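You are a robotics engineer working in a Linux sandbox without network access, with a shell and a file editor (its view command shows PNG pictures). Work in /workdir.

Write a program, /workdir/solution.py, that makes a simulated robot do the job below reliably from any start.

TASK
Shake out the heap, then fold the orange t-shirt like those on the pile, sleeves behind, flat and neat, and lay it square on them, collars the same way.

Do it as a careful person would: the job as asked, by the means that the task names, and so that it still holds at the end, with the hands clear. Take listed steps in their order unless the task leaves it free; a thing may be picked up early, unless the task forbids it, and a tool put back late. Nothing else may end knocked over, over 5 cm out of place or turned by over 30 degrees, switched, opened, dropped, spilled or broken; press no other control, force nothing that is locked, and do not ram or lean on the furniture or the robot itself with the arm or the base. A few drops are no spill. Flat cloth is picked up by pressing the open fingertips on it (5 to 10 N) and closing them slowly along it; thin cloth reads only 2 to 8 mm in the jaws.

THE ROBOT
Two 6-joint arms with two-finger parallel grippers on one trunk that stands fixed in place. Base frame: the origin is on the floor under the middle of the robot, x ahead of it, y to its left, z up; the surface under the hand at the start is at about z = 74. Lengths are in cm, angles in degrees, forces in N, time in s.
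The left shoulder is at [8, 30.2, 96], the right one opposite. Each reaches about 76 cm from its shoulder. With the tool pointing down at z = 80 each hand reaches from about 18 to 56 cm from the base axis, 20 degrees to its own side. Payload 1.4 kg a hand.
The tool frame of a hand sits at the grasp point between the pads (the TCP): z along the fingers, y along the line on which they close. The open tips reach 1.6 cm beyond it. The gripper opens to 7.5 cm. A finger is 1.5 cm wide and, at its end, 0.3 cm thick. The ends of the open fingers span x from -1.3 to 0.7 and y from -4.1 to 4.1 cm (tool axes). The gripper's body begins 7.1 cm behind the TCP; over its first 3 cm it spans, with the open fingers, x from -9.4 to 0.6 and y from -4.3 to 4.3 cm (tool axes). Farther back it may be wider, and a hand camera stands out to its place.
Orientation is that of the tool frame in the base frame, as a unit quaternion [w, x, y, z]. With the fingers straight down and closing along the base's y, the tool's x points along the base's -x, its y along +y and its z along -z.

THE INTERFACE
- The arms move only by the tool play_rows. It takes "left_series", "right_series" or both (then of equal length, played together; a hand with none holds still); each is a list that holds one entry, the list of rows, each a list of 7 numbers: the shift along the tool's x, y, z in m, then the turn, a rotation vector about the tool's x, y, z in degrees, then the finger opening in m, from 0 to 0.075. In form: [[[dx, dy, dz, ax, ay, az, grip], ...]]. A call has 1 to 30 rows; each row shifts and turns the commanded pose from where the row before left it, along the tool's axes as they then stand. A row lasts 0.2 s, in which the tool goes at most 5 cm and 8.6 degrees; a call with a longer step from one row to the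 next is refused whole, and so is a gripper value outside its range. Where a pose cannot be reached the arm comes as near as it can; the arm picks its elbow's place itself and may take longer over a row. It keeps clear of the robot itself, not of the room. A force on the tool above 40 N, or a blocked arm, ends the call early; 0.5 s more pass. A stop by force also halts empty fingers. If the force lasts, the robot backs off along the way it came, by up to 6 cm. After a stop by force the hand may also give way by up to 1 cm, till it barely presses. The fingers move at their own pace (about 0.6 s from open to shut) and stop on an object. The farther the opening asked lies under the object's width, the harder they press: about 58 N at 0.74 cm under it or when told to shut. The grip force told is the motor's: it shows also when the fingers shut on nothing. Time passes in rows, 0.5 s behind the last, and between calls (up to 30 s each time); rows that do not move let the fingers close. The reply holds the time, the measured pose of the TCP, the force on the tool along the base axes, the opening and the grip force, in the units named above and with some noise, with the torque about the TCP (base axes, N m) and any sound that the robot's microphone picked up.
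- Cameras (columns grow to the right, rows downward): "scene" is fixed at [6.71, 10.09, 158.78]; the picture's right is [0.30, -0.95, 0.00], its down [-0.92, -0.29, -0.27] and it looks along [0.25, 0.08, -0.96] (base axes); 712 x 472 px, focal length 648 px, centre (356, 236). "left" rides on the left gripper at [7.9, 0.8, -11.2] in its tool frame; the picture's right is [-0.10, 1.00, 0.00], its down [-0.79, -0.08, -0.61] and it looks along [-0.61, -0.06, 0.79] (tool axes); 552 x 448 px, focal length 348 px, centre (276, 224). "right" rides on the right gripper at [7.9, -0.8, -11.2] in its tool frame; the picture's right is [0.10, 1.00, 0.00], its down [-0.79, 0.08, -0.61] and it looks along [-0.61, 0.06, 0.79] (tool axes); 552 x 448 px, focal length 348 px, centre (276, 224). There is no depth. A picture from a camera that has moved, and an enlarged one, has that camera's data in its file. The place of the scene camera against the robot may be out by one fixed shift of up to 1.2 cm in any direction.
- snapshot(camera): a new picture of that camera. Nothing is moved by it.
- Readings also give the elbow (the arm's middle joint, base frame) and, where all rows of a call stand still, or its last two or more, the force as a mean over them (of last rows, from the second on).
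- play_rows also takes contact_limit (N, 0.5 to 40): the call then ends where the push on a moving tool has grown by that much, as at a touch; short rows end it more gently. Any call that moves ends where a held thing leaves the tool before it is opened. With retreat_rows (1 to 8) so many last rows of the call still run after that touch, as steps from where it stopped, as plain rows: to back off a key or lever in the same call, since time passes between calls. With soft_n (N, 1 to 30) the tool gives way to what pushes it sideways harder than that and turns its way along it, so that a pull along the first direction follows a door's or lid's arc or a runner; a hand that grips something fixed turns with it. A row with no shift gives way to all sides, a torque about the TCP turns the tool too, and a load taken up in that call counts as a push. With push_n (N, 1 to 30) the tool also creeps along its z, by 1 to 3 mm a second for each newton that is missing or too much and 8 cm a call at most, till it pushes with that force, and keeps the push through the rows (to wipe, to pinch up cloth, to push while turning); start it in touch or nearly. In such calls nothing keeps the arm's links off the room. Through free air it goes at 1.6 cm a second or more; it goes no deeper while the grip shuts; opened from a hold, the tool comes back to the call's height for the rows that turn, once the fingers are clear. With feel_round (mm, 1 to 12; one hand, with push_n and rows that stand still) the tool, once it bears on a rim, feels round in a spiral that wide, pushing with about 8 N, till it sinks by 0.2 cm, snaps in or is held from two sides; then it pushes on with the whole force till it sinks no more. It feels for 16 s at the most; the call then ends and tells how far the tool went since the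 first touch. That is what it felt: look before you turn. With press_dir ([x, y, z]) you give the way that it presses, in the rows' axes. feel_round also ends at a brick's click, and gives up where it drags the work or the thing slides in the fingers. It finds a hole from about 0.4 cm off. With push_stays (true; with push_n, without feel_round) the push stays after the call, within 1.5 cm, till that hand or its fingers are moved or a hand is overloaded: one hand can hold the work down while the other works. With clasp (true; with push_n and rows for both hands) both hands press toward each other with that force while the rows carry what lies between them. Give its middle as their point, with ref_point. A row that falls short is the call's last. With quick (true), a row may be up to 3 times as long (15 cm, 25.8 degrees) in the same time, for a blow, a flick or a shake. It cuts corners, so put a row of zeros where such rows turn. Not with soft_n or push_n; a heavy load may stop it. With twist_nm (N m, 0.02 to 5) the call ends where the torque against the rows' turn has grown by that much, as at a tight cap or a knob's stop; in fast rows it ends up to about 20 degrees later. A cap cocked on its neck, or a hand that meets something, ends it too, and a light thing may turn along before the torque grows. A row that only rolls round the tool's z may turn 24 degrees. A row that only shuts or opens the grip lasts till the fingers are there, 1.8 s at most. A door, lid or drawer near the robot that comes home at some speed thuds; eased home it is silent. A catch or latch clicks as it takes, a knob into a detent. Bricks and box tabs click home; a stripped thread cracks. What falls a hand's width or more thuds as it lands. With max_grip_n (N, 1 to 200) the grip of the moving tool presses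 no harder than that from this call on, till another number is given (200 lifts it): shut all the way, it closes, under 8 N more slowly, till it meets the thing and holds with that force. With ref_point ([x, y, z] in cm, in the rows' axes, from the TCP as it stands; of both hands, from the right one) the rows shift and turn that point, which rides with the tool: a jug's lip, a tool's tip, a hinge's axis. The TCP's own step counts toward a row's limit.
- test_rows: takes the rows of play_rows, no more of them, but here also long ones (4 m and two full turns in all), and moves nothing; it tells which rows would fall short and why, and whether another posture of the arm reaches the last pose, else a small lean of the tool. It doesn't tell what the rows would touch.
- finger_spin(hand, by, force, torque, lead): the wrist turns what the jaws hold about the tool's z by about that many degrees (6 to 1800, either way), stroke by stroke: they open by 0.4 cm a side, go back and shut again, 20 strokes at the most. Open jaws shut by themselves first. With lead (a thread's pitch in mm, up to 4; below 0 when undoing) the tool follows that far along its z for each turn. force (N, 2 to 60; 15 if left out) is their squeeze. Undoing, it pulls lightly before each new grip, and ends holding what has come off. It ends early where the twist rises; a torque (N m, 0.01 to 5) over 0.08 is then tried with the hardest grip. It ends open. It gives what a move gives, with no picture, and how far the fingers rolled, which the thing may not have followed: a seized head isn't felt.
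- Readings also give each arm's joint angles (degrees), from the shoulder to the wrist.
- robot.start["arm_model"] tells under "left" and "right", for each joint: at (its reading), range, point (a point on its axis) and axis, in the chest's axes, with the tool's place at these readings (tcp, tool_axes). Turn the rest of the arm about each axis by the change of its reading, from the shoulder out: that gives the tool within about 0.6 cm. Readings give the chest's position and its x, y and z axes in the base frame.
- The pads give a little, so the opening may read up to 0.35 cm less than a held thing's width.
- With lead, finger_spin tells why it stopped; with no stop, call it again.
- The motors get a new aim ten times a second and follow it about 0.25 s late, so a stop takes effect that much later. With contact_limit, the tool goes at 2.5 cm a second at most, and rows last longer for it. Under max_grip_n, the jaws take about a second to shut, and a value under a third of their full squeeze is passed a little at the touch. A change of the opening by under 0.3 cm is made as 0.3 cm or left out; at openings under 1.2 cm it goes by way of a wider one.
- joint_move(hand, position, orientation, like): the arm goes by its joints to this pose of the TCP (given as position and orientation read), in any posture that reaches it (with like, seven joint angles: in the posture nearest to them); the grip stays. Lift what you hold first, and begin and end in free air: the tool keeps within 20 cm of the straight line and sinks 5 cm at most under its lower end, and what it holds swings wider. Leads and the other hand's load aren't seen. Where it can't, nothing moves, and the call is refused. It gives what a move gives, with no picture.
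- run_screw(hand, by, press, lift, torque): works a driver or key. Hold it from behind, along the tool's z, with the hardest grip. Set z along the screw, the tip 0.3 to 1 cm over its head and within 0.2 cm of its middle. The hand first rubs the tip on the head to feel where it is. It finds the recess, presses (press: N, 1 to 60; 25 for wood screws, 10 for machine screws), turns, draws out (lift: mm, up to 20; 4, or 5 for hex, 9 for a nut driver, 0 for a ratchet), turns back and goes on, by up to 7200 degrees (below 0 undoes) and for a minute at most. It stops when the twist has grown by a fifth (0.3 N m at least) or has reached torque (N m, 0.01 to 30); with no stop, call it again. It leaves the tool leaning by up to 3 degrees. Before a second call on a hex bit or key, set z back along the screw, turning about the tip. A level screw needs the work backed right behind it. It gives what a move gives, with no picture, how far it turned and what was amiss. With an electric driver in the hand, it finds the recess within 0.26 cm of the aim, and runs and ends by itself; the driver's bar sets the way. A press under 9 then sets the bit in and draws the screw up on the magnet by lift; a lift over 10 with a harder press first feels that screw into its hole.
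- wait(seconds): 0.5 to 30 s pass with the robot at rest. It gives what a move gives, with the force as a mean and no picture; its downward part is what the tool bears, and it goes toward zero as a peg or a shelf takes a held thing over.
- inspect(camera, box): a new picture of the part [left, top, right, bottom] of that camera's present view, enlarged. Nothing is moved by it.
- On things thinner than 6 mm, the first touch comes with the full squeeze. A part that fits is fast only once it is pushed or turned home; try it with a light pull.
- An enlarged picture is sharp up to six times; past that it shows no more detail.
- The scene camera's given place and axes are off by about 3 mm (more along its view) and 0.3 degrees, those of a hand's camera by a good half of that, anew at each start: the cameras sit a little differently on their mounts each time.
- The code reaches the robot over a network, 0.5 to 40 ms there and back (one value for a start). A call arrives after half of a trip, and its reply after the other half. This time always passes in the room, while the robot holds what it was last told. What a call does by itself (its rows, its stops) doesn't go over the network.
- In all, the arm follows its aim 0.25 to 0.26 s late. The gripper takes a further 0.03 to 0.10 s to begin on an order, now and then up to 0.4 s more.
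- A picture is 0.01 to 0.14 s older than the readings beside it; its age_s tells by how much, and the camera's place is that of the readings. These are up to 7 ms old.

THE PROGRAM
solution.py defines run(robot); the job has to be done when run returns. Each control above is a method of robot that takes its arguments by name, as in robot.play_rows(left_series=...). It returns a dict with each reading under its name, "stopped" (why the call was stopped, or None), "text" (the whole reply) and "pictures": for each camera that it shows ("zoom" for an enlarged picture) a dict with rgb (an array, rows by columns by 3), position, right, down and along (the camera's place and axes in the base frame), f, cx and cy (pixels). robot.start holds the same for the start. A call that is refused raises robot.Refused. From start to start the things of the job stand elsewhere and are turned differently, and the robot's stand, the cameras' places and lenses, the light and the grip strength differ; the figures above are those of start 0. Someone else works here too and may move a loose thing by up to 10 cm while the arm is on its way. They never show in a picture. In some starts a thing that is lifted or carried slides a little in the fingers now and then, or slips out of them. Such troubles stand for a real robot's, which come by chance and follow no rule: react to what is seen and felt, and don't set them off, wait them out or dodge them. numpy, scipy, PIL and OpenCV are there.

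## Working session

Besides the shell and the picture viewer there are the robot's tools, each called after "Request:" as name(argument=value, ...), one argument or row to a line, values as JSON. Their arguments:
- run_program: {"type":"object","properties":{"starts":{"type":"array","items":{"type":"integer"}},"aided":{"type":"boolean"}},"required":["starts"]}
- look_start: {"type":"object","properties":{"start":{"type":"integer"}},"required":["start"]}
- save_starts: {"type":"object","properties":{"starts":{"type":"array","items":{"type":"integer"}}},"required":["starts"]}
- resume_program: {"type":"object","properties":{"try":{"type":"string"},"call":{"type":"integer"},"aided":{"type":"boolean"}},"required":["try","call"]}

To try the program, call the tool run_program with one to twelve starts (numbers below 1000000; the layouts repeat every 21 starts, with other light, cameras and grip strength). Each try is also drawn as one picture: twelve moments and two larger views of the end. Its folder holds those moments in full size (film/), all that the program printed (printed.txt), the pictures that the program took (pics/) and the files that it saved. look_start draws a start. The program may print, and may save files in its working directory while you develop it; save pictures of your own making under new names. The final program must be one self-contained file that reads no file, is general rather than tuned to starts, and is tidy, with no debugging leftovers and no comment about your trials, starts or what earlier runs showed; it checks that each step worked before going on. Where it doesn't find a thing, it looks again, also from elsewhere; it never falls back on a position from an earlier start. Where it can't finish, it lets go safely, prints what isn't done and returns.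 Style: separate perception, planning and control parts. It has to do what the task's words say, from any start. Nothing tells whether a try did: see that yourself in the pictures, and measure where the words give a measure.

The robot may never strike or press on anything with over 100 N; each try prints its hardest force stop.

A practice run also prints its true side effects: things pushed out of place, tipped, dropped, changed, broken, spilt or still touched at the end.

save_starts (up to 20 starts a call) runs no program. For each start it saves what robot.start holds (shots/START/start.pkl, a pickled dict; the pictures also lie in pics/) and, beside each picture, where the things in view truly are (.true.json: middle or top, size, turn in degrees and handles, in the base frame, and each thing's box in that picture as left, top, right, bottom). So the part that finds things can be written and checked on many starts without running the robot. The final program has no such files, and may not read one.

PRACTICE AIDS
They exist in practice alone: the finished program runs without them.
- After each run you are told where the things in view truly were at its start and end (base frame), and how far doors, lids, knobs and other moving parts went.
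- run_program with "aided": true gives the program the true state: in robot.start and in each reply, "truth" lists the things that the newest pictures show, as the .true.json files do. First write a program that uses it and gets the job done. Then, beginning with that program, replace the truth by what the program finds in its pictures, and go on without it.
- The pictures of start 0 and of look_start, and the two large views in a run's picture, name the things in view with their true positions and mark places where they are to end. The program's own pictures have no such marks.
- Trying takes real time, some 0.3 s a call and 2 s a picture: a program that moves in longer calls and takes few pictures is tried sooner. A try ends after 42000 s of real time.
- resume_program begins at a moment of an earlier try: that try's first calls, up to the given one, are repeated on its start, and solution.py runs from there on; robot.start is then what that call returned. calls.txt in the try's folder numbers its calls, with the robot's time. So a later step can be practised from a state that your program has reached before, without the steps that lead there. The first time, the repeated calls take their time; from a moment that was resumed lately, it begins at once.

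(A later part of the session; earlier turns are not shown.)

```bash
cd /workdir; ls runs | tail -30; cat dev/t_a.py dev/dry.sh tmp/fake3.py dev/mock.py dev/off.py dev/sheet.py
```

```text
036_start0
036_start1
036_start16
036_start17
036_start18
036_start19
036_start20
036_start6
037_start21
037_start22
037_start27
037_start30
037_start31
037_start37
037_start39
037_start40
038_start42
038_start43
038_start45
038_start47
038_start48
038_start49
038_start51
038_start53
038_start55
038_start58
038_start60
038_start61
039_start48
040_start48
def go(robot):
    job = make_job(robot)
    job.home = job.locate_pile(); note('edge', job.edge)
    job.take_two_ends()
    span = job.find_hem()
    job.fling(span)
    job.outline()
#!/bin/bash
mkdir -p /workdir/tmp/dry; cd /workdir/tmp/dry; rm -f log.txt; python3 /workdir/dev/mock.py "$@" 2>&1 | tail -8; grep -A12 CRASH log.txt; grep -E "WARN|TROUBLE" log.txt | head -12; grep ' t=' log.txt | tail -1 | cut -c1-60
import pickle as pk
_mk=make_job
def make_job(robot,resume=None):
    job=_mk(robot); job.pile=job.home=Place(*true_pile(START)); job.edge=19.; return job
Outline.body=lambda self,place:(place.moved(-1.5),46.4)
Outline.top_half=lambda self,place,dot:(place,36.5)
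find_dot=lambda views,near,h: near
def _t(self,place,h,step=1.8):
    return norm(self.command[LEFT][0]-self.command[RIGHT][0])+.5
Arms.tauten=_t
def tr(*a): pass
Arms.tauten=lambda self,ridge,place,h,step: ridge
knit_heading=lambda v,near,h: near.heading
find_pile=lambda views,guess=None:(guess or Place(*true_pile(START)),1.0)
_sp=Arms.span
"dry run: python3 dev/mock.py START  (kinematics only; pictures are rendered from a toy world)"
import sys, pickle, json, runpy, os, numpy as np
sys.path.insert(0,'/workdir/dev')
from off import *
class Refused(Exception): pass
class Mock:
    Refused=Refused
    def __init__(s,i):
        s.start=pickle.load(open(f'/workdir/shots/{i}/start.pkl','rb')); s.clock=0; s.i=i; s.pose={}
        for a in SIDES:
            w,x,y,z=s.start[a+'_orientation']; s.pose[a]=[vec(*s.start[a+'_position']),Rotation.from_quat([x,y,z,w]).as_matrix(),.075]
    def reply(s):
        r=dict(s.start); r['pictures']={}; r['text']=''; r['clock']=round(s.clock,1); r['stopped']=None
        for a,(p,R,g) in s.pose.items():
            q=Rotation.from_matrix(R).as_quat(); r[a+'_position']=list(p); r[a+'_orientation']=[q[3],*q[:3]]; r[a+'_finger_gap']=max(g*100,0.3)
        return r
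    def play_rows(s,left_series=None,right_series=None,quick=False,**kw):
        for a,ser in (('left',left_series),('right',right_series)):
            if ser is None: continue
            rows=ser[0]; assert 1<=len(rows)<=30; k=3 if quick else 1
            for i,row in enumerate(rows):
                if np.linalg.norm(row[:3])>.05*k+1e-9 or np.linalg.norm(row[3:6])>8.6*k or not 0<=row[6]<=.075: raise Refused(f'{a} {i} {row}')
                p,R,_=s.pose[a]; s.pose[a]=[p+R@vec(*row[:3])*100,R@Rotation.from_rotvec(row[3:6],degrees=True).as_matrix(),row[6]]
        s.clock+=.2*len(rows)+.5
        return s.reply()
    def wait(s,seconds): s.clock+=seconds; return s.reply()
    def snapshot(s,camera): return {'pictures':{camera:s.start['pictures'][camera]}}
    def inspect(s,camera,box): return {'pictures':{'zoom':s.start['pictures'][camera]}}
if __name__=='__main__':
    G={}; exec(open('/workdir/solution.py').read(),G); G['START']=int(sys.argv[1]); G['true_pile']=true_pile
    if len(sys.argv)>2: exec(open(sys.argv[2]).read(),G)
    G['run'](Mock(int(sys.argv[1])))
import sys,json,glob,pickle,os,time; sys.path.insert(0,'/workdir/dev')
from sol import *
np.set_printoptions(suppress=True,precision=1,linewidth=200)
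CAM={LEFT:(vec(7.9,.8,-11.2),np.array([[-.1,.995,0],[-.79,-.08,-.61],[-.61,-.06,.79]])),RIGHT:(vec(7.9,-.8,-11.2),np.array([[.1,.995,0],[-.79,.08,-.61],[-.61,.06,.79]]))}
def load(f):
    j=json.load(open(f[:-4]+'.json')); j['rgb']=cv2.imread(f)[...,::-1].copy(); return j
def view(f,gap=0.0,side=None,wood=None):
    p=load(f); side=side or next((a for a in SIDES if f.endswith(a+'.png')),None)
    if side is None: return View(p,None,wood)
    A=np.array([p['right'],p['down'],p['along']]); U,_,V=np.linalg.svd(A.T@CAM[side][1]); F=U@V
    return View(p,(vec(*p['position'])-F@CAM[side][0],F,gap),wood)
def paint(v):
    c=v.cloth[...,None]*vec(255,80,0)+v.wood[...,None]*vec(60,160,60)+v.grey[...,None]*vec(110,110,130)+v.ink[...,None]*vec(-100,140,120)
    return np.clip(c,0,255).astype('u1')
def show(ims,cols,w=None,out='/workdir/tmp/m.png'):
    h=max(i.shape[0] for i in ims); W=max(i.shape[1] for i in ims); T=[]
    for i in ims:
        i=np.clip(i,0,255).astype('u1'); c=np.zeros((h,W,3),'u1'); c[:i.shape[0],:i.shape[1]]=i if i.ndim==3 else i[...,None]; T.append(c if w is None else cv2.resize(c,(w,int(h*w/W)),interpolation=cv2.INTER_AREA))
    while len(T)%cols: T.append(T[0]*0)
    cv2.imwrite(out,np.vstack([np.hstack(T[k:k+cols]) for k in range(0,len(T),cols)])[...,::-1])
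def truth(s):
    "things by name for a layout"
    out={}
    for k in (s,s%21,s%21+21):
        for f in sorted(glob.glob(f'/workdir/shots/{k}/pics/*.true.json')):
            for t in json.load(open(f))['things']:
                n=t['name']+(' low' if t['name'].startswith('folded') and t['centre'][2]<77 else ''); out.setdefault(n,t)
    return out
def true_pile(s):
    T=truth(s); t=T.get('folded orange t-shirt') or T.get('shirt board')
    return None if t is None else Place(vec(*t['centre'][:2]),t['yaw']+90)
def true_pile(s):
    T=truth(s); t=T.get('folded orange t-shirt') or T.get('shirt board')
    for f in [] if t else glob.glob('/workdir/runs/030_start*/data.pkl'):
        if int(f.split('start')[1].split('/')[0])%21==s%21:
            for e in pickle.load(open(f,'rb')):
                if e[0]=='truth':
                    for x in e[2] or []:
                        if x['name'].startswith('folded') and x['centre'][2]>77: t=t or x
    return None if t is None else Place(vec(*t['centre'][:2]),t['yaw']+90)
def run_views(run):
    "the Views of a dev run, with their records"
    out=[]
    R=pickle.load(open(f'/workdir/runs/{run}/views.pkl','rb')); F=sorted(glob.glob(f'/workdir/runs/{run}/pics/*.png'))
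    for r,f in zip(R,F[len(F)-len(R):]):
        assert f.endswith(('zoom' if r['zoom'] else r['camera'])+'.png'),f
        r['load']=(lambda f=f,r=r,wood='run': View(load(f),r['hand'],r['wood'] if isinstance(wood,str) else wood)); r['file']=f; out.append(r)
    return out
"python3 dev/sheet.py WHO RUN... : top views of the scene pictures taken in WHO"
from off import *
def ortho(v,z=74.6,x=(12,95),y=(-30,62),s=3.3):
    P=at_height(np.stack(np.meshgrid(np.arange(x[1],x[0],-1/s),np.arange(y[1],y[0],-1/s),indexing='ij'),-1),z)
    im=np.ascontiguousarray(v.sample(v.rgb,P).clip(0,255).astype('u1'))
    return im,(lambda p:(int(round((y[1]-p[1])*s)),int(round((x[1]-p[0])*s))))
def shirt_truth(r): return next((t for t in r['truth'] or [] if t['name']=='orange t-shirt'),None)
def groups(run,who):
    R=run_views(run); out=[]
    for k,r in enumerate(R):
        if r['camera']=='scene' and not r['zoom'] and any(w in r['who'] for w in who.split(',')):
            out.append([r]+([R[k+1]] if k+1<len(R) and R[k+1]['zoom'] else []))
    return out
def pile_of(r): return Place(*r['state']['job']['pile'][1:])
if __name__=='__main__':
    ims=[]
    for run in sys.argv[2:]:
        for g in groups(run,sys.argv[1]):
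            V=[r['load']() for r in g]; im,px=ortho(V[0]); t=shirt_truth(g[0])
            try:
                o=Outline(V,pile_of(g[0]))
                for p in o.rim[::3]: cv2.circle(im,px(p),0,(0,255,255),-1)
            except Trouble: pass
            if t:
                for k,c in enumerate(t['own_corners']+[t['neck']]):
                    q=V[0].through(vec(*c)[None],74.6)[0]; cv2.circle(im,px(q),3,[(0,0,255),(0,160,255),(0,160,0),(0,255,0),(255,255,255)][k],-1)
            cv2.putText(im,run.split('start')[1]+' #%d'%g[0]['call'],(4,14),0,.5,(255,255,255),1); ims.append(im)
    show(ims,min(6,len(ims)))
def loc(r,P,z,u=(-8,42),w=(-32,32),s=9):
    v=r['load'](); raw=load(r['file'])['rgb']
    G=np.stack(np.meshgrid(np.arange(u[1],u[0],-1/s),np.arange(w[1],w[0],-1/s),indexing='ij'),-1)
    im=np.ascontiguousarray(v.sample(np.float32(raw),at_height(P.origin+G@P.axes,z)).clip(0,255).astype('u1'))
    return im,(lambda a,b:(int(round((w[1]-b)*s)),int(round((u[1]-a)*s))))
def on_pile(r,P=None,s=9,z=79.8):
    P=P or pile_of(r); im,px=loc(r,P,z,(-25,25),(-22,22),s)
    cv2.rectangle(im,px(18.6,14.3),px(-18.6,-14.3),(0,255,255),1); return im
```

```bash
cd /workdir && rm -f tmp/m.png && python3 dev/sheet.py lay_away 038_start43 038_start45 038_start49 038_start51 038_start58 && for s in 43 45 49 51 58; do echo == $s; grep -E "taut|landed|hem |hover|TROUBLE|tail" runs/038_start$s/log.txt | grep -v '^#' | cut -c1-110 | tr '\n' ';' | sed 's/  */ /g'; echo; done
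```

```text
== 43
 hover r [36. 9.7] c85; tail [31.8 1. ]; hover l [32.1 -1.2] c-81; tail [36. -4.5]; hover r [36.5 -2.4] c78; taut 66.8 63.41; landed 26.25; landed 14.25;WARN reach carry<lay_away<find_hem left [66. 46.8 62.5] 6 -6.2;WARN reach carry<lay_away<find_hem right [ 66. -14.8 62.5] 6 -5.6;TROUBLE a move ended early: out of reach;
== 45
 hover r [29.5 14.5] c116; tail [36. 11.5]; hover l [36.1 9.3] c-87; tail [ 40.2 -10.5]; tail [34.2 0.8]; hover r [34.7 2.9] c78; taut 77.6 74.45; landed 8.25; hem None 1.0; hover r [40.4 7. ] c-0; taut 63.6 60.67; landed -1.25; hem None 1.0; hover l [30.9 29.7] c6; taut 78.0 74.91; landed 1.5; hem None 1.0; hover r [33.7 14.7] c-0; taut 63.6 60.97; landed 0.75; hem (array([41.5, 41. ]), array([31.2, 1. ])) 0.66; hover l [43.1 39.1] c76 r [33.6 2. ] c76;TROUBLE a move ended early: stopped in row 4 (right hand): the held thing left the tool; the commanded pose is;
== 49
 hover r [30.3 13.2] c101; tail [34.5 3. ]; hover l [34.8 0.8] c-82; tail [36. 0.]; hover r [35.8 2.2] c94; taut 70.4 67.93; landed 27.25; landed 17.0;WARN reach carry<lay_away<find_hem left [66. 49.2 55.4] 6 -17.1;WARN reach carry<lay_away<find_hem right [ 66. -17.2 55.4] 6 -17.0;TROUBLE a move ended early: out of reach;
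== 51
 hover r [33.6 7.8] c113; tail [36. 27.]; hover l [36.4 24.8] c-80; tail [31.2 -0.8]; hover r [31.3 1.4] c88; taut 70.4 67.22; landed 14.5; landed 5.0; hem None 1.0; hover l [37. 36.7] c-22; taut 74.4 71.11; landed 4.25; hem None 1.0; hover l [36.4 36. ] c-14; taut 74.4 71.83; landed 5.25; hem None 1.0; hover l [37.4 31.4] c-9; taut 70.8 67.86; landed 5.75; hem None 1.0; hover l [37.9 35.5] c-13; taut 74.4 71.93; landed 8.25; hem None 1.0; hover l [40.4 27.1] c2; taut 67.2 64.67;TROUBLE the hem was not found;
== 58
 hover r [37.3 6.8] c109; tail [35.5 1. ]; hover l [35.6 -1.2] c-87; tail [36.5 -2.5]; hover r [36.7 -0.3] c84; taut 70.4 67.28; landed 17.25; landed 7.25; hem (array([59.8, 49.5]), array([37.2, 4.2])) 0.93; hover l [60.9 47.3] c64 r [39.7 4.7] c64; taut 57.34 54.87; landed 1.0; hem (array([31.8, 26. ]), array([ 48., -16.])) 0.81; hover l [34.2 25.3] c111 r [ 49.3 -13.9] c111; taut 59.03 56.02; landed 5.75; hem (array([35.8, 35.2]), array([ 48.5, -13.5])) 0.91; hover l [38.1 34.3] c105 r [ 50.1 -11.5] c105; taut 60.79 57.23; landed 6.0; hem (array([39. , 31.8]), array([ 46.5, -13.2])) 0.9; hover l [41.2 30.6] c99 r [ 48.2 -11.4] c99; taut 59.62 57.17; landed 5.75; hem (array([35.5, 29.5]), array([ 48.2, -12.2])) 0.92; hover l [37.9 28.6] c107 r [ 49.7 -10.2] c107; taut 61.25 57.57;TROUBLE the hem was not found;
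```

View /workdir/tmp/m.png

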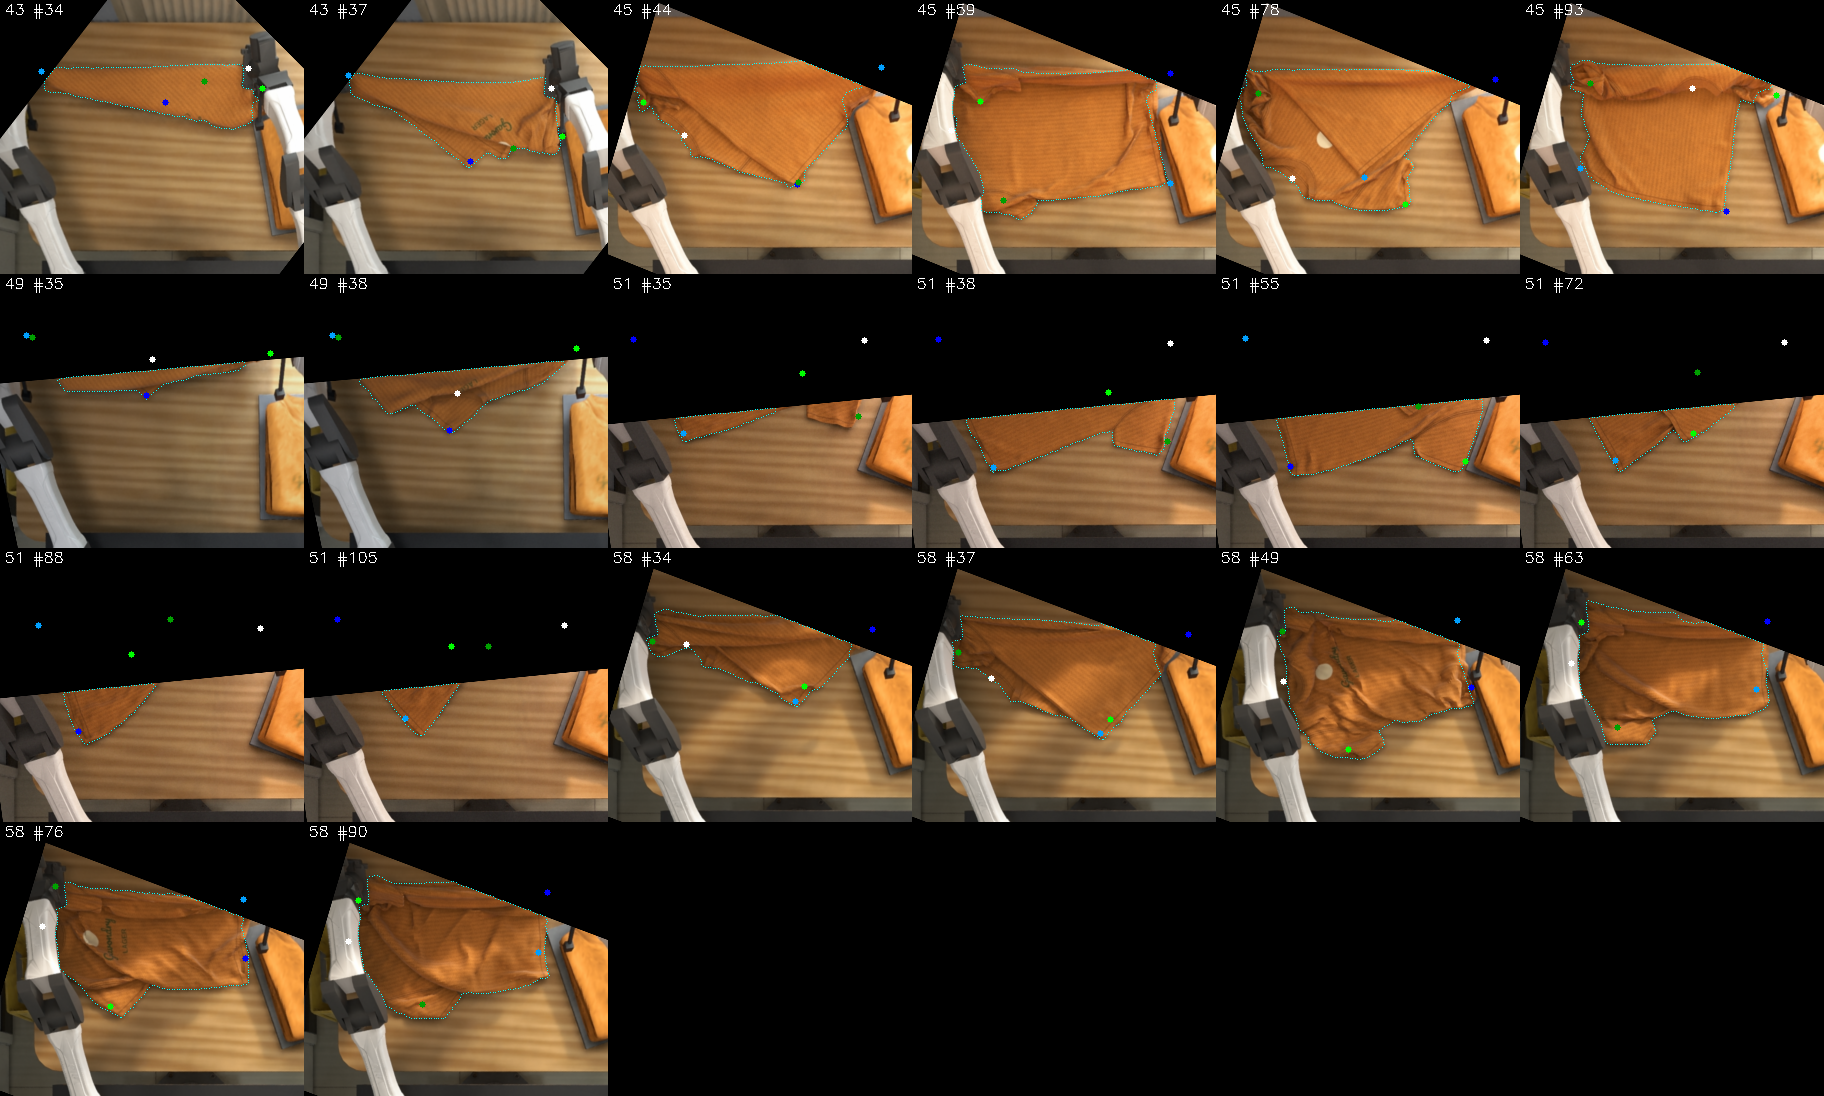

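```bash
cd /workdir && for s in 42 47 48 53 55 60 61; do echo == $s; grep -E "taut|landed|hem |TROUBLE" runs/038_start$s/log.txt | grep -v '^#' | cut -c1-110 | sed 's/array//g' | tr '\n' ';' | sed 's/  */ /g'; echo; done; grep -E '^#' runs/038_start48/log.txt | grep -v ' see ' | cut -c1-64 | awk '{print $1,$2,$3,$4}' | tr '\n' ';'; echo; sed -n 1,200p runs/040_start48/log.txt | cut -c1-210 | grep -v "step" | head -90
```

```text
== 42
 taut 66.8 63.67; landed 10.0; hem None 1.0; taut 67.2 63.1; landed 3.5; hem (([39.5, 38.8]), ([33.5, -1.8])) 0.59; taut 47.74 43.29;
== 47
 taut 84.8 81.39; landed 1.25; hem None 1.0; taut 74.4 70.82; landed -1.75; hem (([32. , 38.5]), ([28.2, -6.2])) 0.26; taut 48.11 44.19;
== 48
 taut 84.8 82.35; landed 0.5; hem None 1.0; taut 70.8 67.66; landed 0.5; hem (([31., 39.]), ([32.2, -5.5])) 0.17; taut 51.32 47.31;
== 53
 taut 77.6 73.55; landed 2.25; hem None 1.0; taut 70.8 68.33; landed -0.25; hem (([32.5, 40. ]), ([30.5, -3.2])) 0.36; taut 46.5 43.33;
== 55
 taut 77.6 73.97; landed 15.5; landed 8.25; hem None 1.0; taut 60.0 57.05; landed -4.0; hem None 1.0; taut 74.4 71.32; landed 3.5; hem None 1.0; taut 70.8 67.93; landed -1.0; hem (([29., 31.]), ([ 34.2, -14. ])) 0.36; taut 48.51 45.58;
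== 60
 taut 74.0 70.73; landed 5.0; hem None 1.0; taut 63.6 60.63; landed -4.25; hem None 1.0; taut 74.4 71.07; landed -1.0; hem (([30.5, 37.5]), ([32.5, -2.2])) 0.61; taut 43.0 39.74;
== 61
 taut 81.2 78.23; landed 1.5; hem None 1.0; taut 70.8 68.07; landed 2.0; hem (([32.2, 39.2]), ([34. , -4.8])) 0.38; taut 47.23 44.21;
#1 [travel<locate_pile] 1s t=1.6;#3 [travel<look_at<locate_pile] 2s t=4.1;#5 [travel<park<pick_up] 3s t=7.0;#7 [travel<hover<grasp] 10s t=10.4;#9 [press_and_close<grasp<grasp_tip] 75s t=13.2;#10 [carry<shake<take_two_ends] 64s t=15.8;#11 [whip<shake<take_two_ends] 31s t=17.3;#12 [carry<take_tail<take_two_ends] 78s t=20.8;#14 [travel<hover<grasp] 59s t=23.5;#16 [press_and_close<grasp<grasp_tip] 55s t=25.8;#17 [carry<take_two_ends] 43s t=27.8;#18 [let_go<take_two_ends] 20s t=29.1;#19 [travel<park<take_two_ends] 25s t=31.0;#20 [carry<shake<take_two_ends] 23s t=32.7;#21 [whip<shake<take_two_ends] 18s t=34.3;#22 [carry<take_tail<take_two_ends] 41s t=37.4;#24 [carry<take_tail<take_two_ends] 62s t=42.3;#26 [travel<hover<grasp] 37s t=45.4;#28 [press_and_close<grasp<grasp_tip] 37s t=47.8;#29 [carry<hang<find_hem] 42s t=50.8;#30 [carry<tauten<hang] 8s t=51.5;#31 [carry<tauten<hang] 8s t=52.2;#32 [carry<tauten<hang] 11s t=53.2;#33 [carry<tauten<hang] 8s t=54.0;#34 [carry<tauten<hang] 8s t=54.7;#35 [carry<tauten<hang] 11s t=55.6;#36 [carry<tauten<hang] 7s t=56.3;#37 [carry<tauten<hang] 8s t=57.0;#38 [carry<lay_away<find_hem] 17s t=58.8;#39 [carry<lay_away<find_hem] 45s t=62.3;#41 [let_go<find_hem] 21s t=63.8;#42 [travel<hover<grasp] 28s t=66.3;#44 [press_and_close<grasp<grasp_tip] 51s t=69.2;#45 [carry<hang<find_hem] 55s t=72.3;#46 [carry<tauten<hang] 11s t=73.1;#47 [carry<tauten<hang] 10s t=74.0;#48 [carry<tauten<hang] 9s t=74.7;#49 [carry<tauten<hang] 9s t=75.4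;#50 [carry<tauten<hang] 9s t=76.1;#51 [carry<tauten<hang] 9s t=76.9;#52 [carry<tauten<hang] 9s t=77.6;#53 [carry<tauten<hang] 11s t=78.3;#54 [carry<lay_away<find_hem] 21s t=79.8;#55 [carry<lay_away<find_hem] 44s t=83.8;#57 [let_go<find_hem] 16s t=85.2;#58 [travel<hover<grasp] 6s t=87.5;#61 [press_and_close<grasp<grasp_hem] 34s t=89.9;#62 [carry<hang<find_hem] 44s t=92.8;#63 [carry<tauten<hang] 11s t=93.8;#64 [carry<tauten<hang] 7s t=94.5;#65 [carry<tauten<hang] 10s t=95.5;#66 [carry<fling] 24s t=97.8;#67 [whip<fling] 35s t=100.8;#68 [carry<fling] 34s t=103.4;#69 [let_go<fling] 9s t=104.9;#70 [travel<park<fling] 1s t=107.1;
restore 107.1 107.1 0.07745966692414806
#1 see scene T [[20.7, 38.2, 74.2], [23.4, -6.5, 75.0], [77.7, -8.0, 74.1], [72.7, 44.9, 75.0]] neck [86.9, 17.4, 74.2] open 0.9 top 77.5 P78 [51.0, -35.1] -8.0 P76 [50.5, -34.4] -11.0
   dot 1.1 [66.5 17.  74.4]
   body (24.0,16.8,0.8) 46.32 45.82 [-0.9 -0.8 -0.8 -1.3 -1.5 -1.7 -1.9 -2.1 -2.1 -2.  -2.2 -2.5 -3.2] [-23.  -22.8 -22.9 -22.9 -23.  -23.  -23.3 -23.1 -23.1 -23.4] [22.5 23.2 22.7 22.9 22.9 23.1 23.3 23.  23.2
   res (22.1,16.8,0.8) 46.32 [44.2 -0.6]
#2 [travel<hover<grasp] 3s t=110.6 | l [51.  37.8 78.4] e[-0.1 -0.4  0.8] 1d F[0 0 1] g4.49 | r [51.4 -4.  78.7] e[-0.2  0.2  1.1] 0d F[-1  0  1] g4.49
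   hover l [51.  38.1] c1 r [51.6 -3.8] c1
#3 see left T [[20.7, 38.2, 74.2], [23.4, -6.5, 75.0], [77.7, -8.0, 74.1], [72.7, 44.9, 75.0]] neck [86.9, 17.4, 74.2] open 0.9 top 77.5 P76 [50.5, -34.4] -11.0 P74 [50.9, -34.8] -10.0 P78 [51.0, -35.1] -8.0
#4 see right
#5 [press_and_close<grasp<take_cross_line] 20s t=113.1 | l [51.  37.9 75.6] e[ 2.5 -0.1  2.7] 6d F[4 0 9] g0.2 | r [50.8 -4.2 75.9] e[1.9 1.5 3.8] 6d F[ 2  2 10] g0.35
   ridge Ridge(half=np.float64(20.550413891417907), twists=(np.float64(84.43806071819984), np.float64(94.05058964999921)))
#6 [carry<take_cross_line] 26s t=115.4 | l [ 52.9  37.8 102.7] e[ 0.4  0.  -1.2] 2d F[-1 -1 -2] g0.2 | r [ 52.9  -3.5 102.4] e[ 0.1  0.3 -1.3] 2d F[ 3  0 -1] g0.31
#7 [carry<take_cross_line] 18s t=117.5 | l [ 68.   33.7 113.8] e[-0.7  0.2 -1.1] 3d F[-8 -2 -5] g0.2 | r [ 44.8  -0.1 114. ] e[ 0.7  0.  -1.4] 2d F[4 3 1] g0.31
#8 [carry<tauten<take_cross_line] 6s t=118.3 | l [ 68.5  33.9 114.7] e[-0.6 -0.1 -0.2] 1d F[-10  -3  -4] g0.2 | r [ 44.4  -0.3 114.2] e[ 0.7  0.4 -1.3] 2d F[ 2  2 -1] g0.31
#9 [carry<tauten<take_cross_line] 10s t=119.6 | l [ 69.  34. 115.] e[-0.4 -0.5  0.1] 1d F[-11  -3  -6] g0.2 | r [ 42.8   0.2 115.7] e[-0.3  0.8  0.2] 3d F[2 1 3] g0.31
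#10 [carry<tauten<take_cross_line] 7s t=120.3 | l [ 69.6  33.9 110.7] e[-0.1 -0.8 -4.1] 7d F[9 2 2] g0.2 | r [ 42.9  -0.3 113.7] e[ 0.3  0.8 -1.8] 3d F[7 7 5] g0.31
#11 [carry<tauten<take_cross_line] 6s t=121.1 | l [ 69.8  34.  113. ] e[-0.3 -1.2 -1.8] 4d F[-5 -3 -4] g0.2 | r [ 43.1  -0.9 114.8] e[ 0.7  0.7 -0.7] 1d F[-1 -1 -4] g0.31
#12 [carry<tauten<take_cross_line] 6s t=121.8 | l [ 69.8  34.4 115. ] e[-0.6 -1.3  0.1] 2d F[-10  -2  -5] g0.2 | r [ 42.6  -1.1 114.3] e[ 0.6  1.  -1.2] 1d F[6 6 5] g0.31
#13 [carry<tauten<take_cross_line] 7s t=122.6 | l [ 70.3  34.4 114.8] e[-0.5 -1.7 -0.1] 3d F[-12  -4  -5] g0.2 | r [ 42.9  -1.6 114.2] e[ 1.2  1.  -1.4] 1d F[ 0  1 -4] g0.31
   taut 48.3 45.25
#14 [carry] 12s t=123.9 | l [ 74.9  29.1 110. ] e[-0.3 -1.4 -0.7] 3d F[-2 -1  0] g0.2 | r [ 48.4  -5.8 111.1] e[-0.  -0.1 -0.5] 1d F[-2 -2 -3] g0.31
#15 [carry] 33s t=127.6 | l [48.9 51.3 77.2] e[-0.6 -0.4  0. ] 2d F[2 0 0] g0.2 | r [22.9 15.7 77.5] e[ 0.7 -0.1  0.3] 3d F[3 4 1] g0.31
#16 see scene T [[72.6, 32.2, 74.2], [39.8, 2.8, 74.1], [38.1, -1.1, 74.1], [68.1, 41.0, 74.3]] neck [62.3, 11.6, 74.2] open 0.51 top 76.9
   LOCAL [[29.5, 21.3], [21.8, -22.1], [22.9, -26.2], [20.6, 25.5], [34.1, -1.3]] box [[25.1, -29.7], [24.1, 28.2], [0.5, 23.5], [1.0, -24.6]] 0.51 76.9
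#17 [let_go] 12s t=129.0 | l [49.6 51.8 83.1] e[ 0.1  0.1 -1.3] 1d F[1 0 0] g3.0 | r [22.6 16.  83.3] e[ 0.3  0.2 -1.3] 1d F[ 0  0 -2] g3.04
#18 [travel<park<survey] 2s t=131.9 | l [ 18.6  53.1 100. ] e[0.4 0.2 0. ] 1d F[2 2 3] g4.49 | r [ 18.2 -53.5  99.8] e[ 0.  -0.5 -0.2] 2d F[ 2 -4  2] g4.52
#19 see scene T [[72.6, 32.2, 74.2], [39.7, 2.8, 74.1], [38.0, -1.1, 74.1], [68.1, 41.0, 74.3]] neck [62.3, 11.6, 74.2] open 0.51 top 76.9 P78 [51.0, -35.1] -8.0 P76 [50.5, -34.4] -11.0
   dot 1.12 [47.  23.9 74.8]
   top (34.5,33.1,-38.9) 0.36 47.44 [15.9  0.7] [32.1 32.7 32.9 33.8 34.7 35.3 36.  34.8 33.8 33.7 33.7 33.9 34.8 35.  33.8 33.1 32.6 32.1 31.3]
   knit -37.5 8.11
   push [-16.  -15.5   0.    1.   19. ] (54.9,-24.6,-37.3) 1.89
   push cost 5.96
#20 [travel<_feel_table<push_pile] 3s t=134.4 | r [ 30.9 -51.9  80.4] e[-0.7  0.6  0.6] 2d F[0 0 1] g0.0
#21 [_feel_table<push_pile<move_pile] 1s t=136.3 | r [ 31.  -52.3  75.7] e[ 0.1 -0.3  0.9] 1d F[-1  0  4] g0.0
   sag -0.09
#22 [push_pile<move_pile] 1s t=137.2 | r [ 31.3 -51.6  75.8] e[-0.5 -0.7 -0.2] 1d F[ 1 -4 -1] g0.0
#23 [push_pile<move_pile] 1s t=138.1 | r [ 31.8 -48.9  75.7] e[-0.4 -0.4 -0.3] 1d F[ 1 -4 -1] g0.0
#24 [push_pile<move_pile] 1s t=139.2 | r [ 31.1 -43.9  75.7] e[-0.5 -0.5 -0.6] 2d F[ 1 -5 -2] g0.0
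#25 [push_pile<move_pile] 1s t=140.4 | r [ 30.8 -40.1  75.9] e[-0.6 -0.7 -0.5] 2d F[ 2 -4 -3] g0.0
#26 [push_pile<move_pile] 1s t=141.5 | r [ 30.8 -36.2  75.9] e[-0.7 -0.8 -0.5] 3d F[ 2 -5 -3] g0.0
#27 [push_pile<move_pile] 1s t=142.6 | r [ 31.  -31.9  75.9] e[-0.9 -0.6 -0.6] 3d F[ 1 -3 -2] g0.0
#28 [push_pile<move_pile] 1s t=143.7 | r [ 32.3 -27.9  76. ] e[-0.6 -0.5 -0.5] 3d F[ 1 -4 -2] g0.0
#29 [push_pile<move_pile] 1s t=145.2 | r [ 31.1 -31.3  89. ] e[ 0.9 -0.4 -0.3] 2d F[ 0  2 -2] g0.0
#30 [travel<locate_pile<move_pile] 1s t=146.6 | l [18.4 53.  99.9] e[ 0.2  0.  -0.1] 1d F[2 3 1] g0.0 | r [ 19.1 -53.3 100.2] e[ 0.9 -0.3  0.2] 5d F[-2  3 -2] g0.0
#31 see scene T [[72.6, 32.2, 74.2], [39.7, 2.8, 74.1], [38.0, -1.1, 74.1], [68.1, 41.0, 74.3]] neck [62.3, 11.6, 74.2] open 0.51 top 76.9
#32 [travel<look_at<locate_pile] 3s t=149.2 | r [ 47.  -33.2 108.7] e[-0.9  0.4 -0.3] 3d F[-4 -1 -3] g0.0
#33 see right T [[72.6, 32.2, 74.2], [39.7, 2.8, 74.1], [38.0, -1.1, 74.1], [68.1, 41.0, 74.3]] neck [62.3, 11.6, 74.2] open 0.51 top 76.9 P78 [56.8, -26.0] -36.0 P76 [56.7, -25.2] -38.0 P74 [56.9, -25.7] -37.0
   pile (56.4,-25.4,-36.0) 0.81
#34 [travel<park<survey] 3s t=152.2 | l [18.4 53.  99.9] e[ 0.1 -0.  -0.1] 1d F[2 1 1] g4.52 | r [ 18.1 -53.6 100.7] e[-0.1 -0.6  0.7] 3d F[-1  1  0] g4.45
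#35 see scene T [[72.6, 32.2, 74.2], [39.7, 2.8, 74.1], [38.0, -1.1, 74.1], [68.1, 41.0, 74.3]] neck [62.3, 11.6, 74.2] open 0.51 top 76.9
   dot 1.12 [47.5 23.9 74.8]
   top (34.4,33.1,-38.8) 0.42 47.57 [15.9  0.8] [32.3 32.7 32.9 33.8 34.8 35.1 36.  34.8 33.9 33.7 33.8 34.1 34.7 35.  33.8 33.1 32.5 31.8 31.1]
   knit -37.5 8.66
   top (34.7,33.4,-37.5)
#36 [travel<hover<grasp] 4s t=155.5 | l [26.7 21.4 77.8] e[-0.5  0.3  0.2] 2d F[1 0 1] g4.52 | r [47.7  5.3 79. ] e[-0.3  0.5  1.5] 1d F[0 0 1] g4.45
   hover l [27.4 21. ] c52 r [48.7  4.6] c52
#37 see left T [[72.6, 32.2, 74.2], [39.7, 2.8, 74.1], [38.0, -1.1, 74.1], [68.1, 41.0, 74.3]] neck [62.3, 11.6, 74.2] open 0.51 top 76.9 P76 [56.7, -25.2] -38.0 P78 [56.8, -26.0] -36.0 P74 [56.9, -25.7] -37.0
#38 see right
#39 [press_and_close<grasp<take_side_line] 28s t=157.9 | l [26.8 21.6 75.8] e[ 1.5 -0.3  0.8] 3d F[ 3 -1  9] g0.31 | r [47.6  5.3 76.2] e[2.3 2.6 4.6] 8d F[-1  1 11] g0.62
   ridge Ridge(half=np.float64(12.952603909835362), twists=(np.float64(-90.39191937417208), np.float64(-68.07773639747552)))
#40 [carry<take_side_line] 38s t=161.5 | l [ 29.9  25.9 118.5] e[-0.4  0.1 -1. ] 3d F[-1 -1 -4] g0.31 | r [ 50.8   9.1 116.1] e[-0.   0.2 -3. ] 5d F[ 0  0 -2] g0.31
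#41 [carry] 25s t=164.5 | l [ 46.4  -9.  118.4] e[-0.1  0.7 -0.5] 3d F[0 0 1] g0.27 | r [ 66.1 -26.9 117.9] e[-0.4  0.  -0.9] 3d F[-9  1 -6] g0.31
#42 [carry<tauten] 6s t=165.2 | l [ 46.7  -9.3 117.9] e[ 0.5  0.1 -1. ] 2d F[ 4 -2  3] g0.27 | r [ 66.4 -26.9 118.6] e[-0.4  0.3 -0.1] 2d F[-10   2  -7] g0.31
#43 [carry<tauten] 9s t=166.3 | l [ 46.2  -8.9 119.1] e[0.4 0.3 0.1] 2d F[ 4 -2  2] g0.27 | r [ 66.7 -26.9 119. ] e[-0.5  0.6  0.2] 1d F[-10   2  -6] g0.31
#44 [carry<tauten] 6s t=167.2 | l [ 46.3  -8.9 116.9] e[ 0.9 -0.  -2. ] 4d F[ 8 -4  3] g0.27 | r [ 67.1 -26.8 118.9] e[-0.5  0.9  0.1] 1d F[-10   2  -7] g0.31
#45 [carry<tauten] 5s t=167.9 | l [ 46.   -8.7 117.1] e[ 0.9 -0.1 -1.8] 3d F[ 8 -5  5] g0.27 | r [ 67.3 -26.9 119. ] e[-0.6  1.1  0.2] 1d F[-11   2  -7] g0.31
#46 [carry<tauten] 7s t=168.9 | l [ 45.2  -8.3 119.1] e[0.5 0.1 0.1] 1d F[-5  2 -6] g0.27 | r [ 67.8 -26.2 118. ] e[-0.4  1.8 -0.9] 5d F[-5  2 -4] g0.31
#47 [carry<tauten] 7s t=169.8 | l [ 45.3  -8.2 118. ] e[ 1. -0. -1.] 2d F[ 7 -4  3] g0.27 | r [ 68.  -26.8 117.2] e[-0.6  1.7 -1.4] 5d F[3 1 2] g0.31
#48 [carry<tauten] 5s t=170.6 | l [ 45.2  -8.2 117. ] e[ 1.3 -0.3 -2. ] 3d F[10 -6  4] g0.27 | r [ 68.  -26.7 117.8] e[-1.   2.1 -0.8] 4d F[-11   5  -5] g0.31
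   taut 32.21 29.39
#49 [carry] 16s t=172.3 | l [ 39.  -17.7 117.5] e[ 0.4 -0.1 -1.4] 2d F[ 6 -6  4] g0.27 | r [ 61.4 -35.4 117.6] e[-0.   1.2 -1.4] 4d F[-2  2 -3] g0.31
#50 see scene T [[57.0, -37.0, 81.4], [60.4, -33.0, 106.6], [58.2, -34.2, 98.7], [70.0, -15.7, 76.5]] neck [66.6, -39.6, 102.5] open 0.19 top 118.2 P78 [56.8, -26.0] -36.0 P76 [56.7, -25.2] -38.0 P74 [56.9, -25
   LOCAL [[7.3, -9.0], [7.7, -3.8], [6.6, -6.1], [5.3, 15.9], [16.6, -5.5]] box [[19.0, -5.8], [2.9, 17.1], [-18.1, -2.3], [-14.5, -9.7]] 0.19 118.2
#51 [carry] 71s t=178.6 | l [ 34.  -25.5  83.4] e[0.8 0.2 1.5] 2d F[-4  8  1] g0.27 | r [ 56.2 -42.4  81.5] e[-0.7  1.4 -0.6] 5d F[ 8 -2  1] g0.27
#52 see scene T [[59.5, -32.2, 79.1], [59.3, -33.0, 80.2], [62.1, -28.1, 79.6], [69.0, -15.7, 77.3]] neck [71.3, -35.1, 79.1] open 0.3 top 84.4 P78 [56.8, -26.0] -36.0 P74 [56.9, -25.7] -37.0 P76 [56.7, -25.2] 
   LOCAL [[6.5, -3.7], [6.8, -4.4], [6.2, 1.2], [4.5, 15.3], [17.7, 0.9]] box [[14.6, -14.4], [16.5, 12.0], [-18.4, 9.2], [-18.2, -11.4]] 0.3 84.4
#53 [carry] 40s t=182.2 | l [ 38.4 -17.1 119. ] e[ 0.2  0.1 -0. ] 2d F[-4  4 -8] g0.27 | r [ 61.5 -35.8 117.3] e[-0.4  1.4 -1.5] 5d F[-4  3 -5] g0.27
#54 see scene T [[55.1, -35.8, 80.7], [60.0, -32.6, 106.2], [57.7, -32.6, 98.8], [67.4, -15.7, 79.6]] neck [67.8, -39.2, 102.6] open 0.17 top 118.0 P78 [56.8, -26.0] -36.0 P76 [56.7, -25.2] -38.0 P74 [56.9, -25
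   LOCAL [[5.0, -9.2], [7.1, -3.7], [5.2, -5.1], [3.2, 14.3], [17.3, -4.5]] box [[19.5, -4.2], [1.1, 15.9], [-18.3, 1.0], [-15.5, -8.3]] 0.17 118.0
#55 [carry] 64s t=188.2 | l [ 32.8 -26.4  83.7] e[ 0.5 -0.8  1.9] 3d F[ 1 -2  3] g0.27 | r [ 56.8 -43.1  83.2] e[-0.4  1.5  1.3] 3d F[-4  3  2] g0.27
#56 see scene T [[60.2, -33.3, 79.1], [60.7, -32.3, 80.6], [62.6, -27.4, 80.3], [67.9, -15.8, 79.0]] neck [71.1, -33.7, 79.1] open 0.28 top 83.8 P78 [56.8, -26.0] -36.0 P76 [56.7, -25.2] -38.0 P74 [56.9, -25.7]
   LOCAL [[7.7, -4.1], [7.5, -3.0], [6.2, 2.0], [3.6, 14.5], [16.7, 1.9]] box [[15.4, -13.8], [15.7, 12.3], [-18.5, 8.1], [-18.1, -12.4]] 0.28 83.8
#57 [let_go] 16s t=189.6 | l [ 33.  -27.   91.4] e[ 0.6 -1.4  2.3] 5d F[0 0 0] g2.96 | r [ 57.8 -44.5  88.6] e[ 0.6  0.1 -0.7] 1d F[ 0  0 -1] g2.96
#58 [travel<park] 3s t=193.1 | l [ 18.1  53.8 100. ] e[-0.1  0.8  0. ] 2d F[1 4 2] g4.49 | r [ 18.6 -52.8  99.8] e[ 0.4  0.2 -0.2] 1d F[ 2 -3  3] g4.45
#59 see scene T [[60.2, -33.3, 79.1], [60.8, -32.2, 80.5], [62.6, -27.4, 80.3], [67.9, -15.8, 79.0]] neck [71.1, -33.7, 79.1] open 0.29 top 83.8
   LOCAL [[7.7, -4.1], [7.5, -2.9], [6.2, 2.0], [3.6, 14.5], [16.7, 1.9]] box [[15.2, -13.9], [15.7, 12.3], [-18.5, 8.4], [-18.4, -12.7]] 0.29 83.8
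#60 [travel<locate_pile] 1s t=194.2 | l [ 18.1  53.6 100. ] e[-0.1  0.7  0. ] 1d F[1 3 1] g0.0 | r [ 18.5 -52.8  99.7] e[ 0.3  0.1 -0.3] 1d F[ 2 -3  2] g0.0
#61 see scene
#62 [travel<look_at<locate_pile] 2s t=196.4 | r [ 40.5 -41.8 109.1] e[-0.5  0.4  0.1] 3d F[-5  1 -5] g0.0
#63 see right T [[60.2, -33.3, 79.1], [60.8, -32.2, 80.5], [62.6, -27.4, 80.3], [67.9, -15.8, 79.0]] neck [71.1, -33.7, 79.1] open 0.29 top 83.8 P78 [56.8, -26.0] -36.0 P76 [56.7, -25.2] -38.0 P74 [56.9, -25.7]
```

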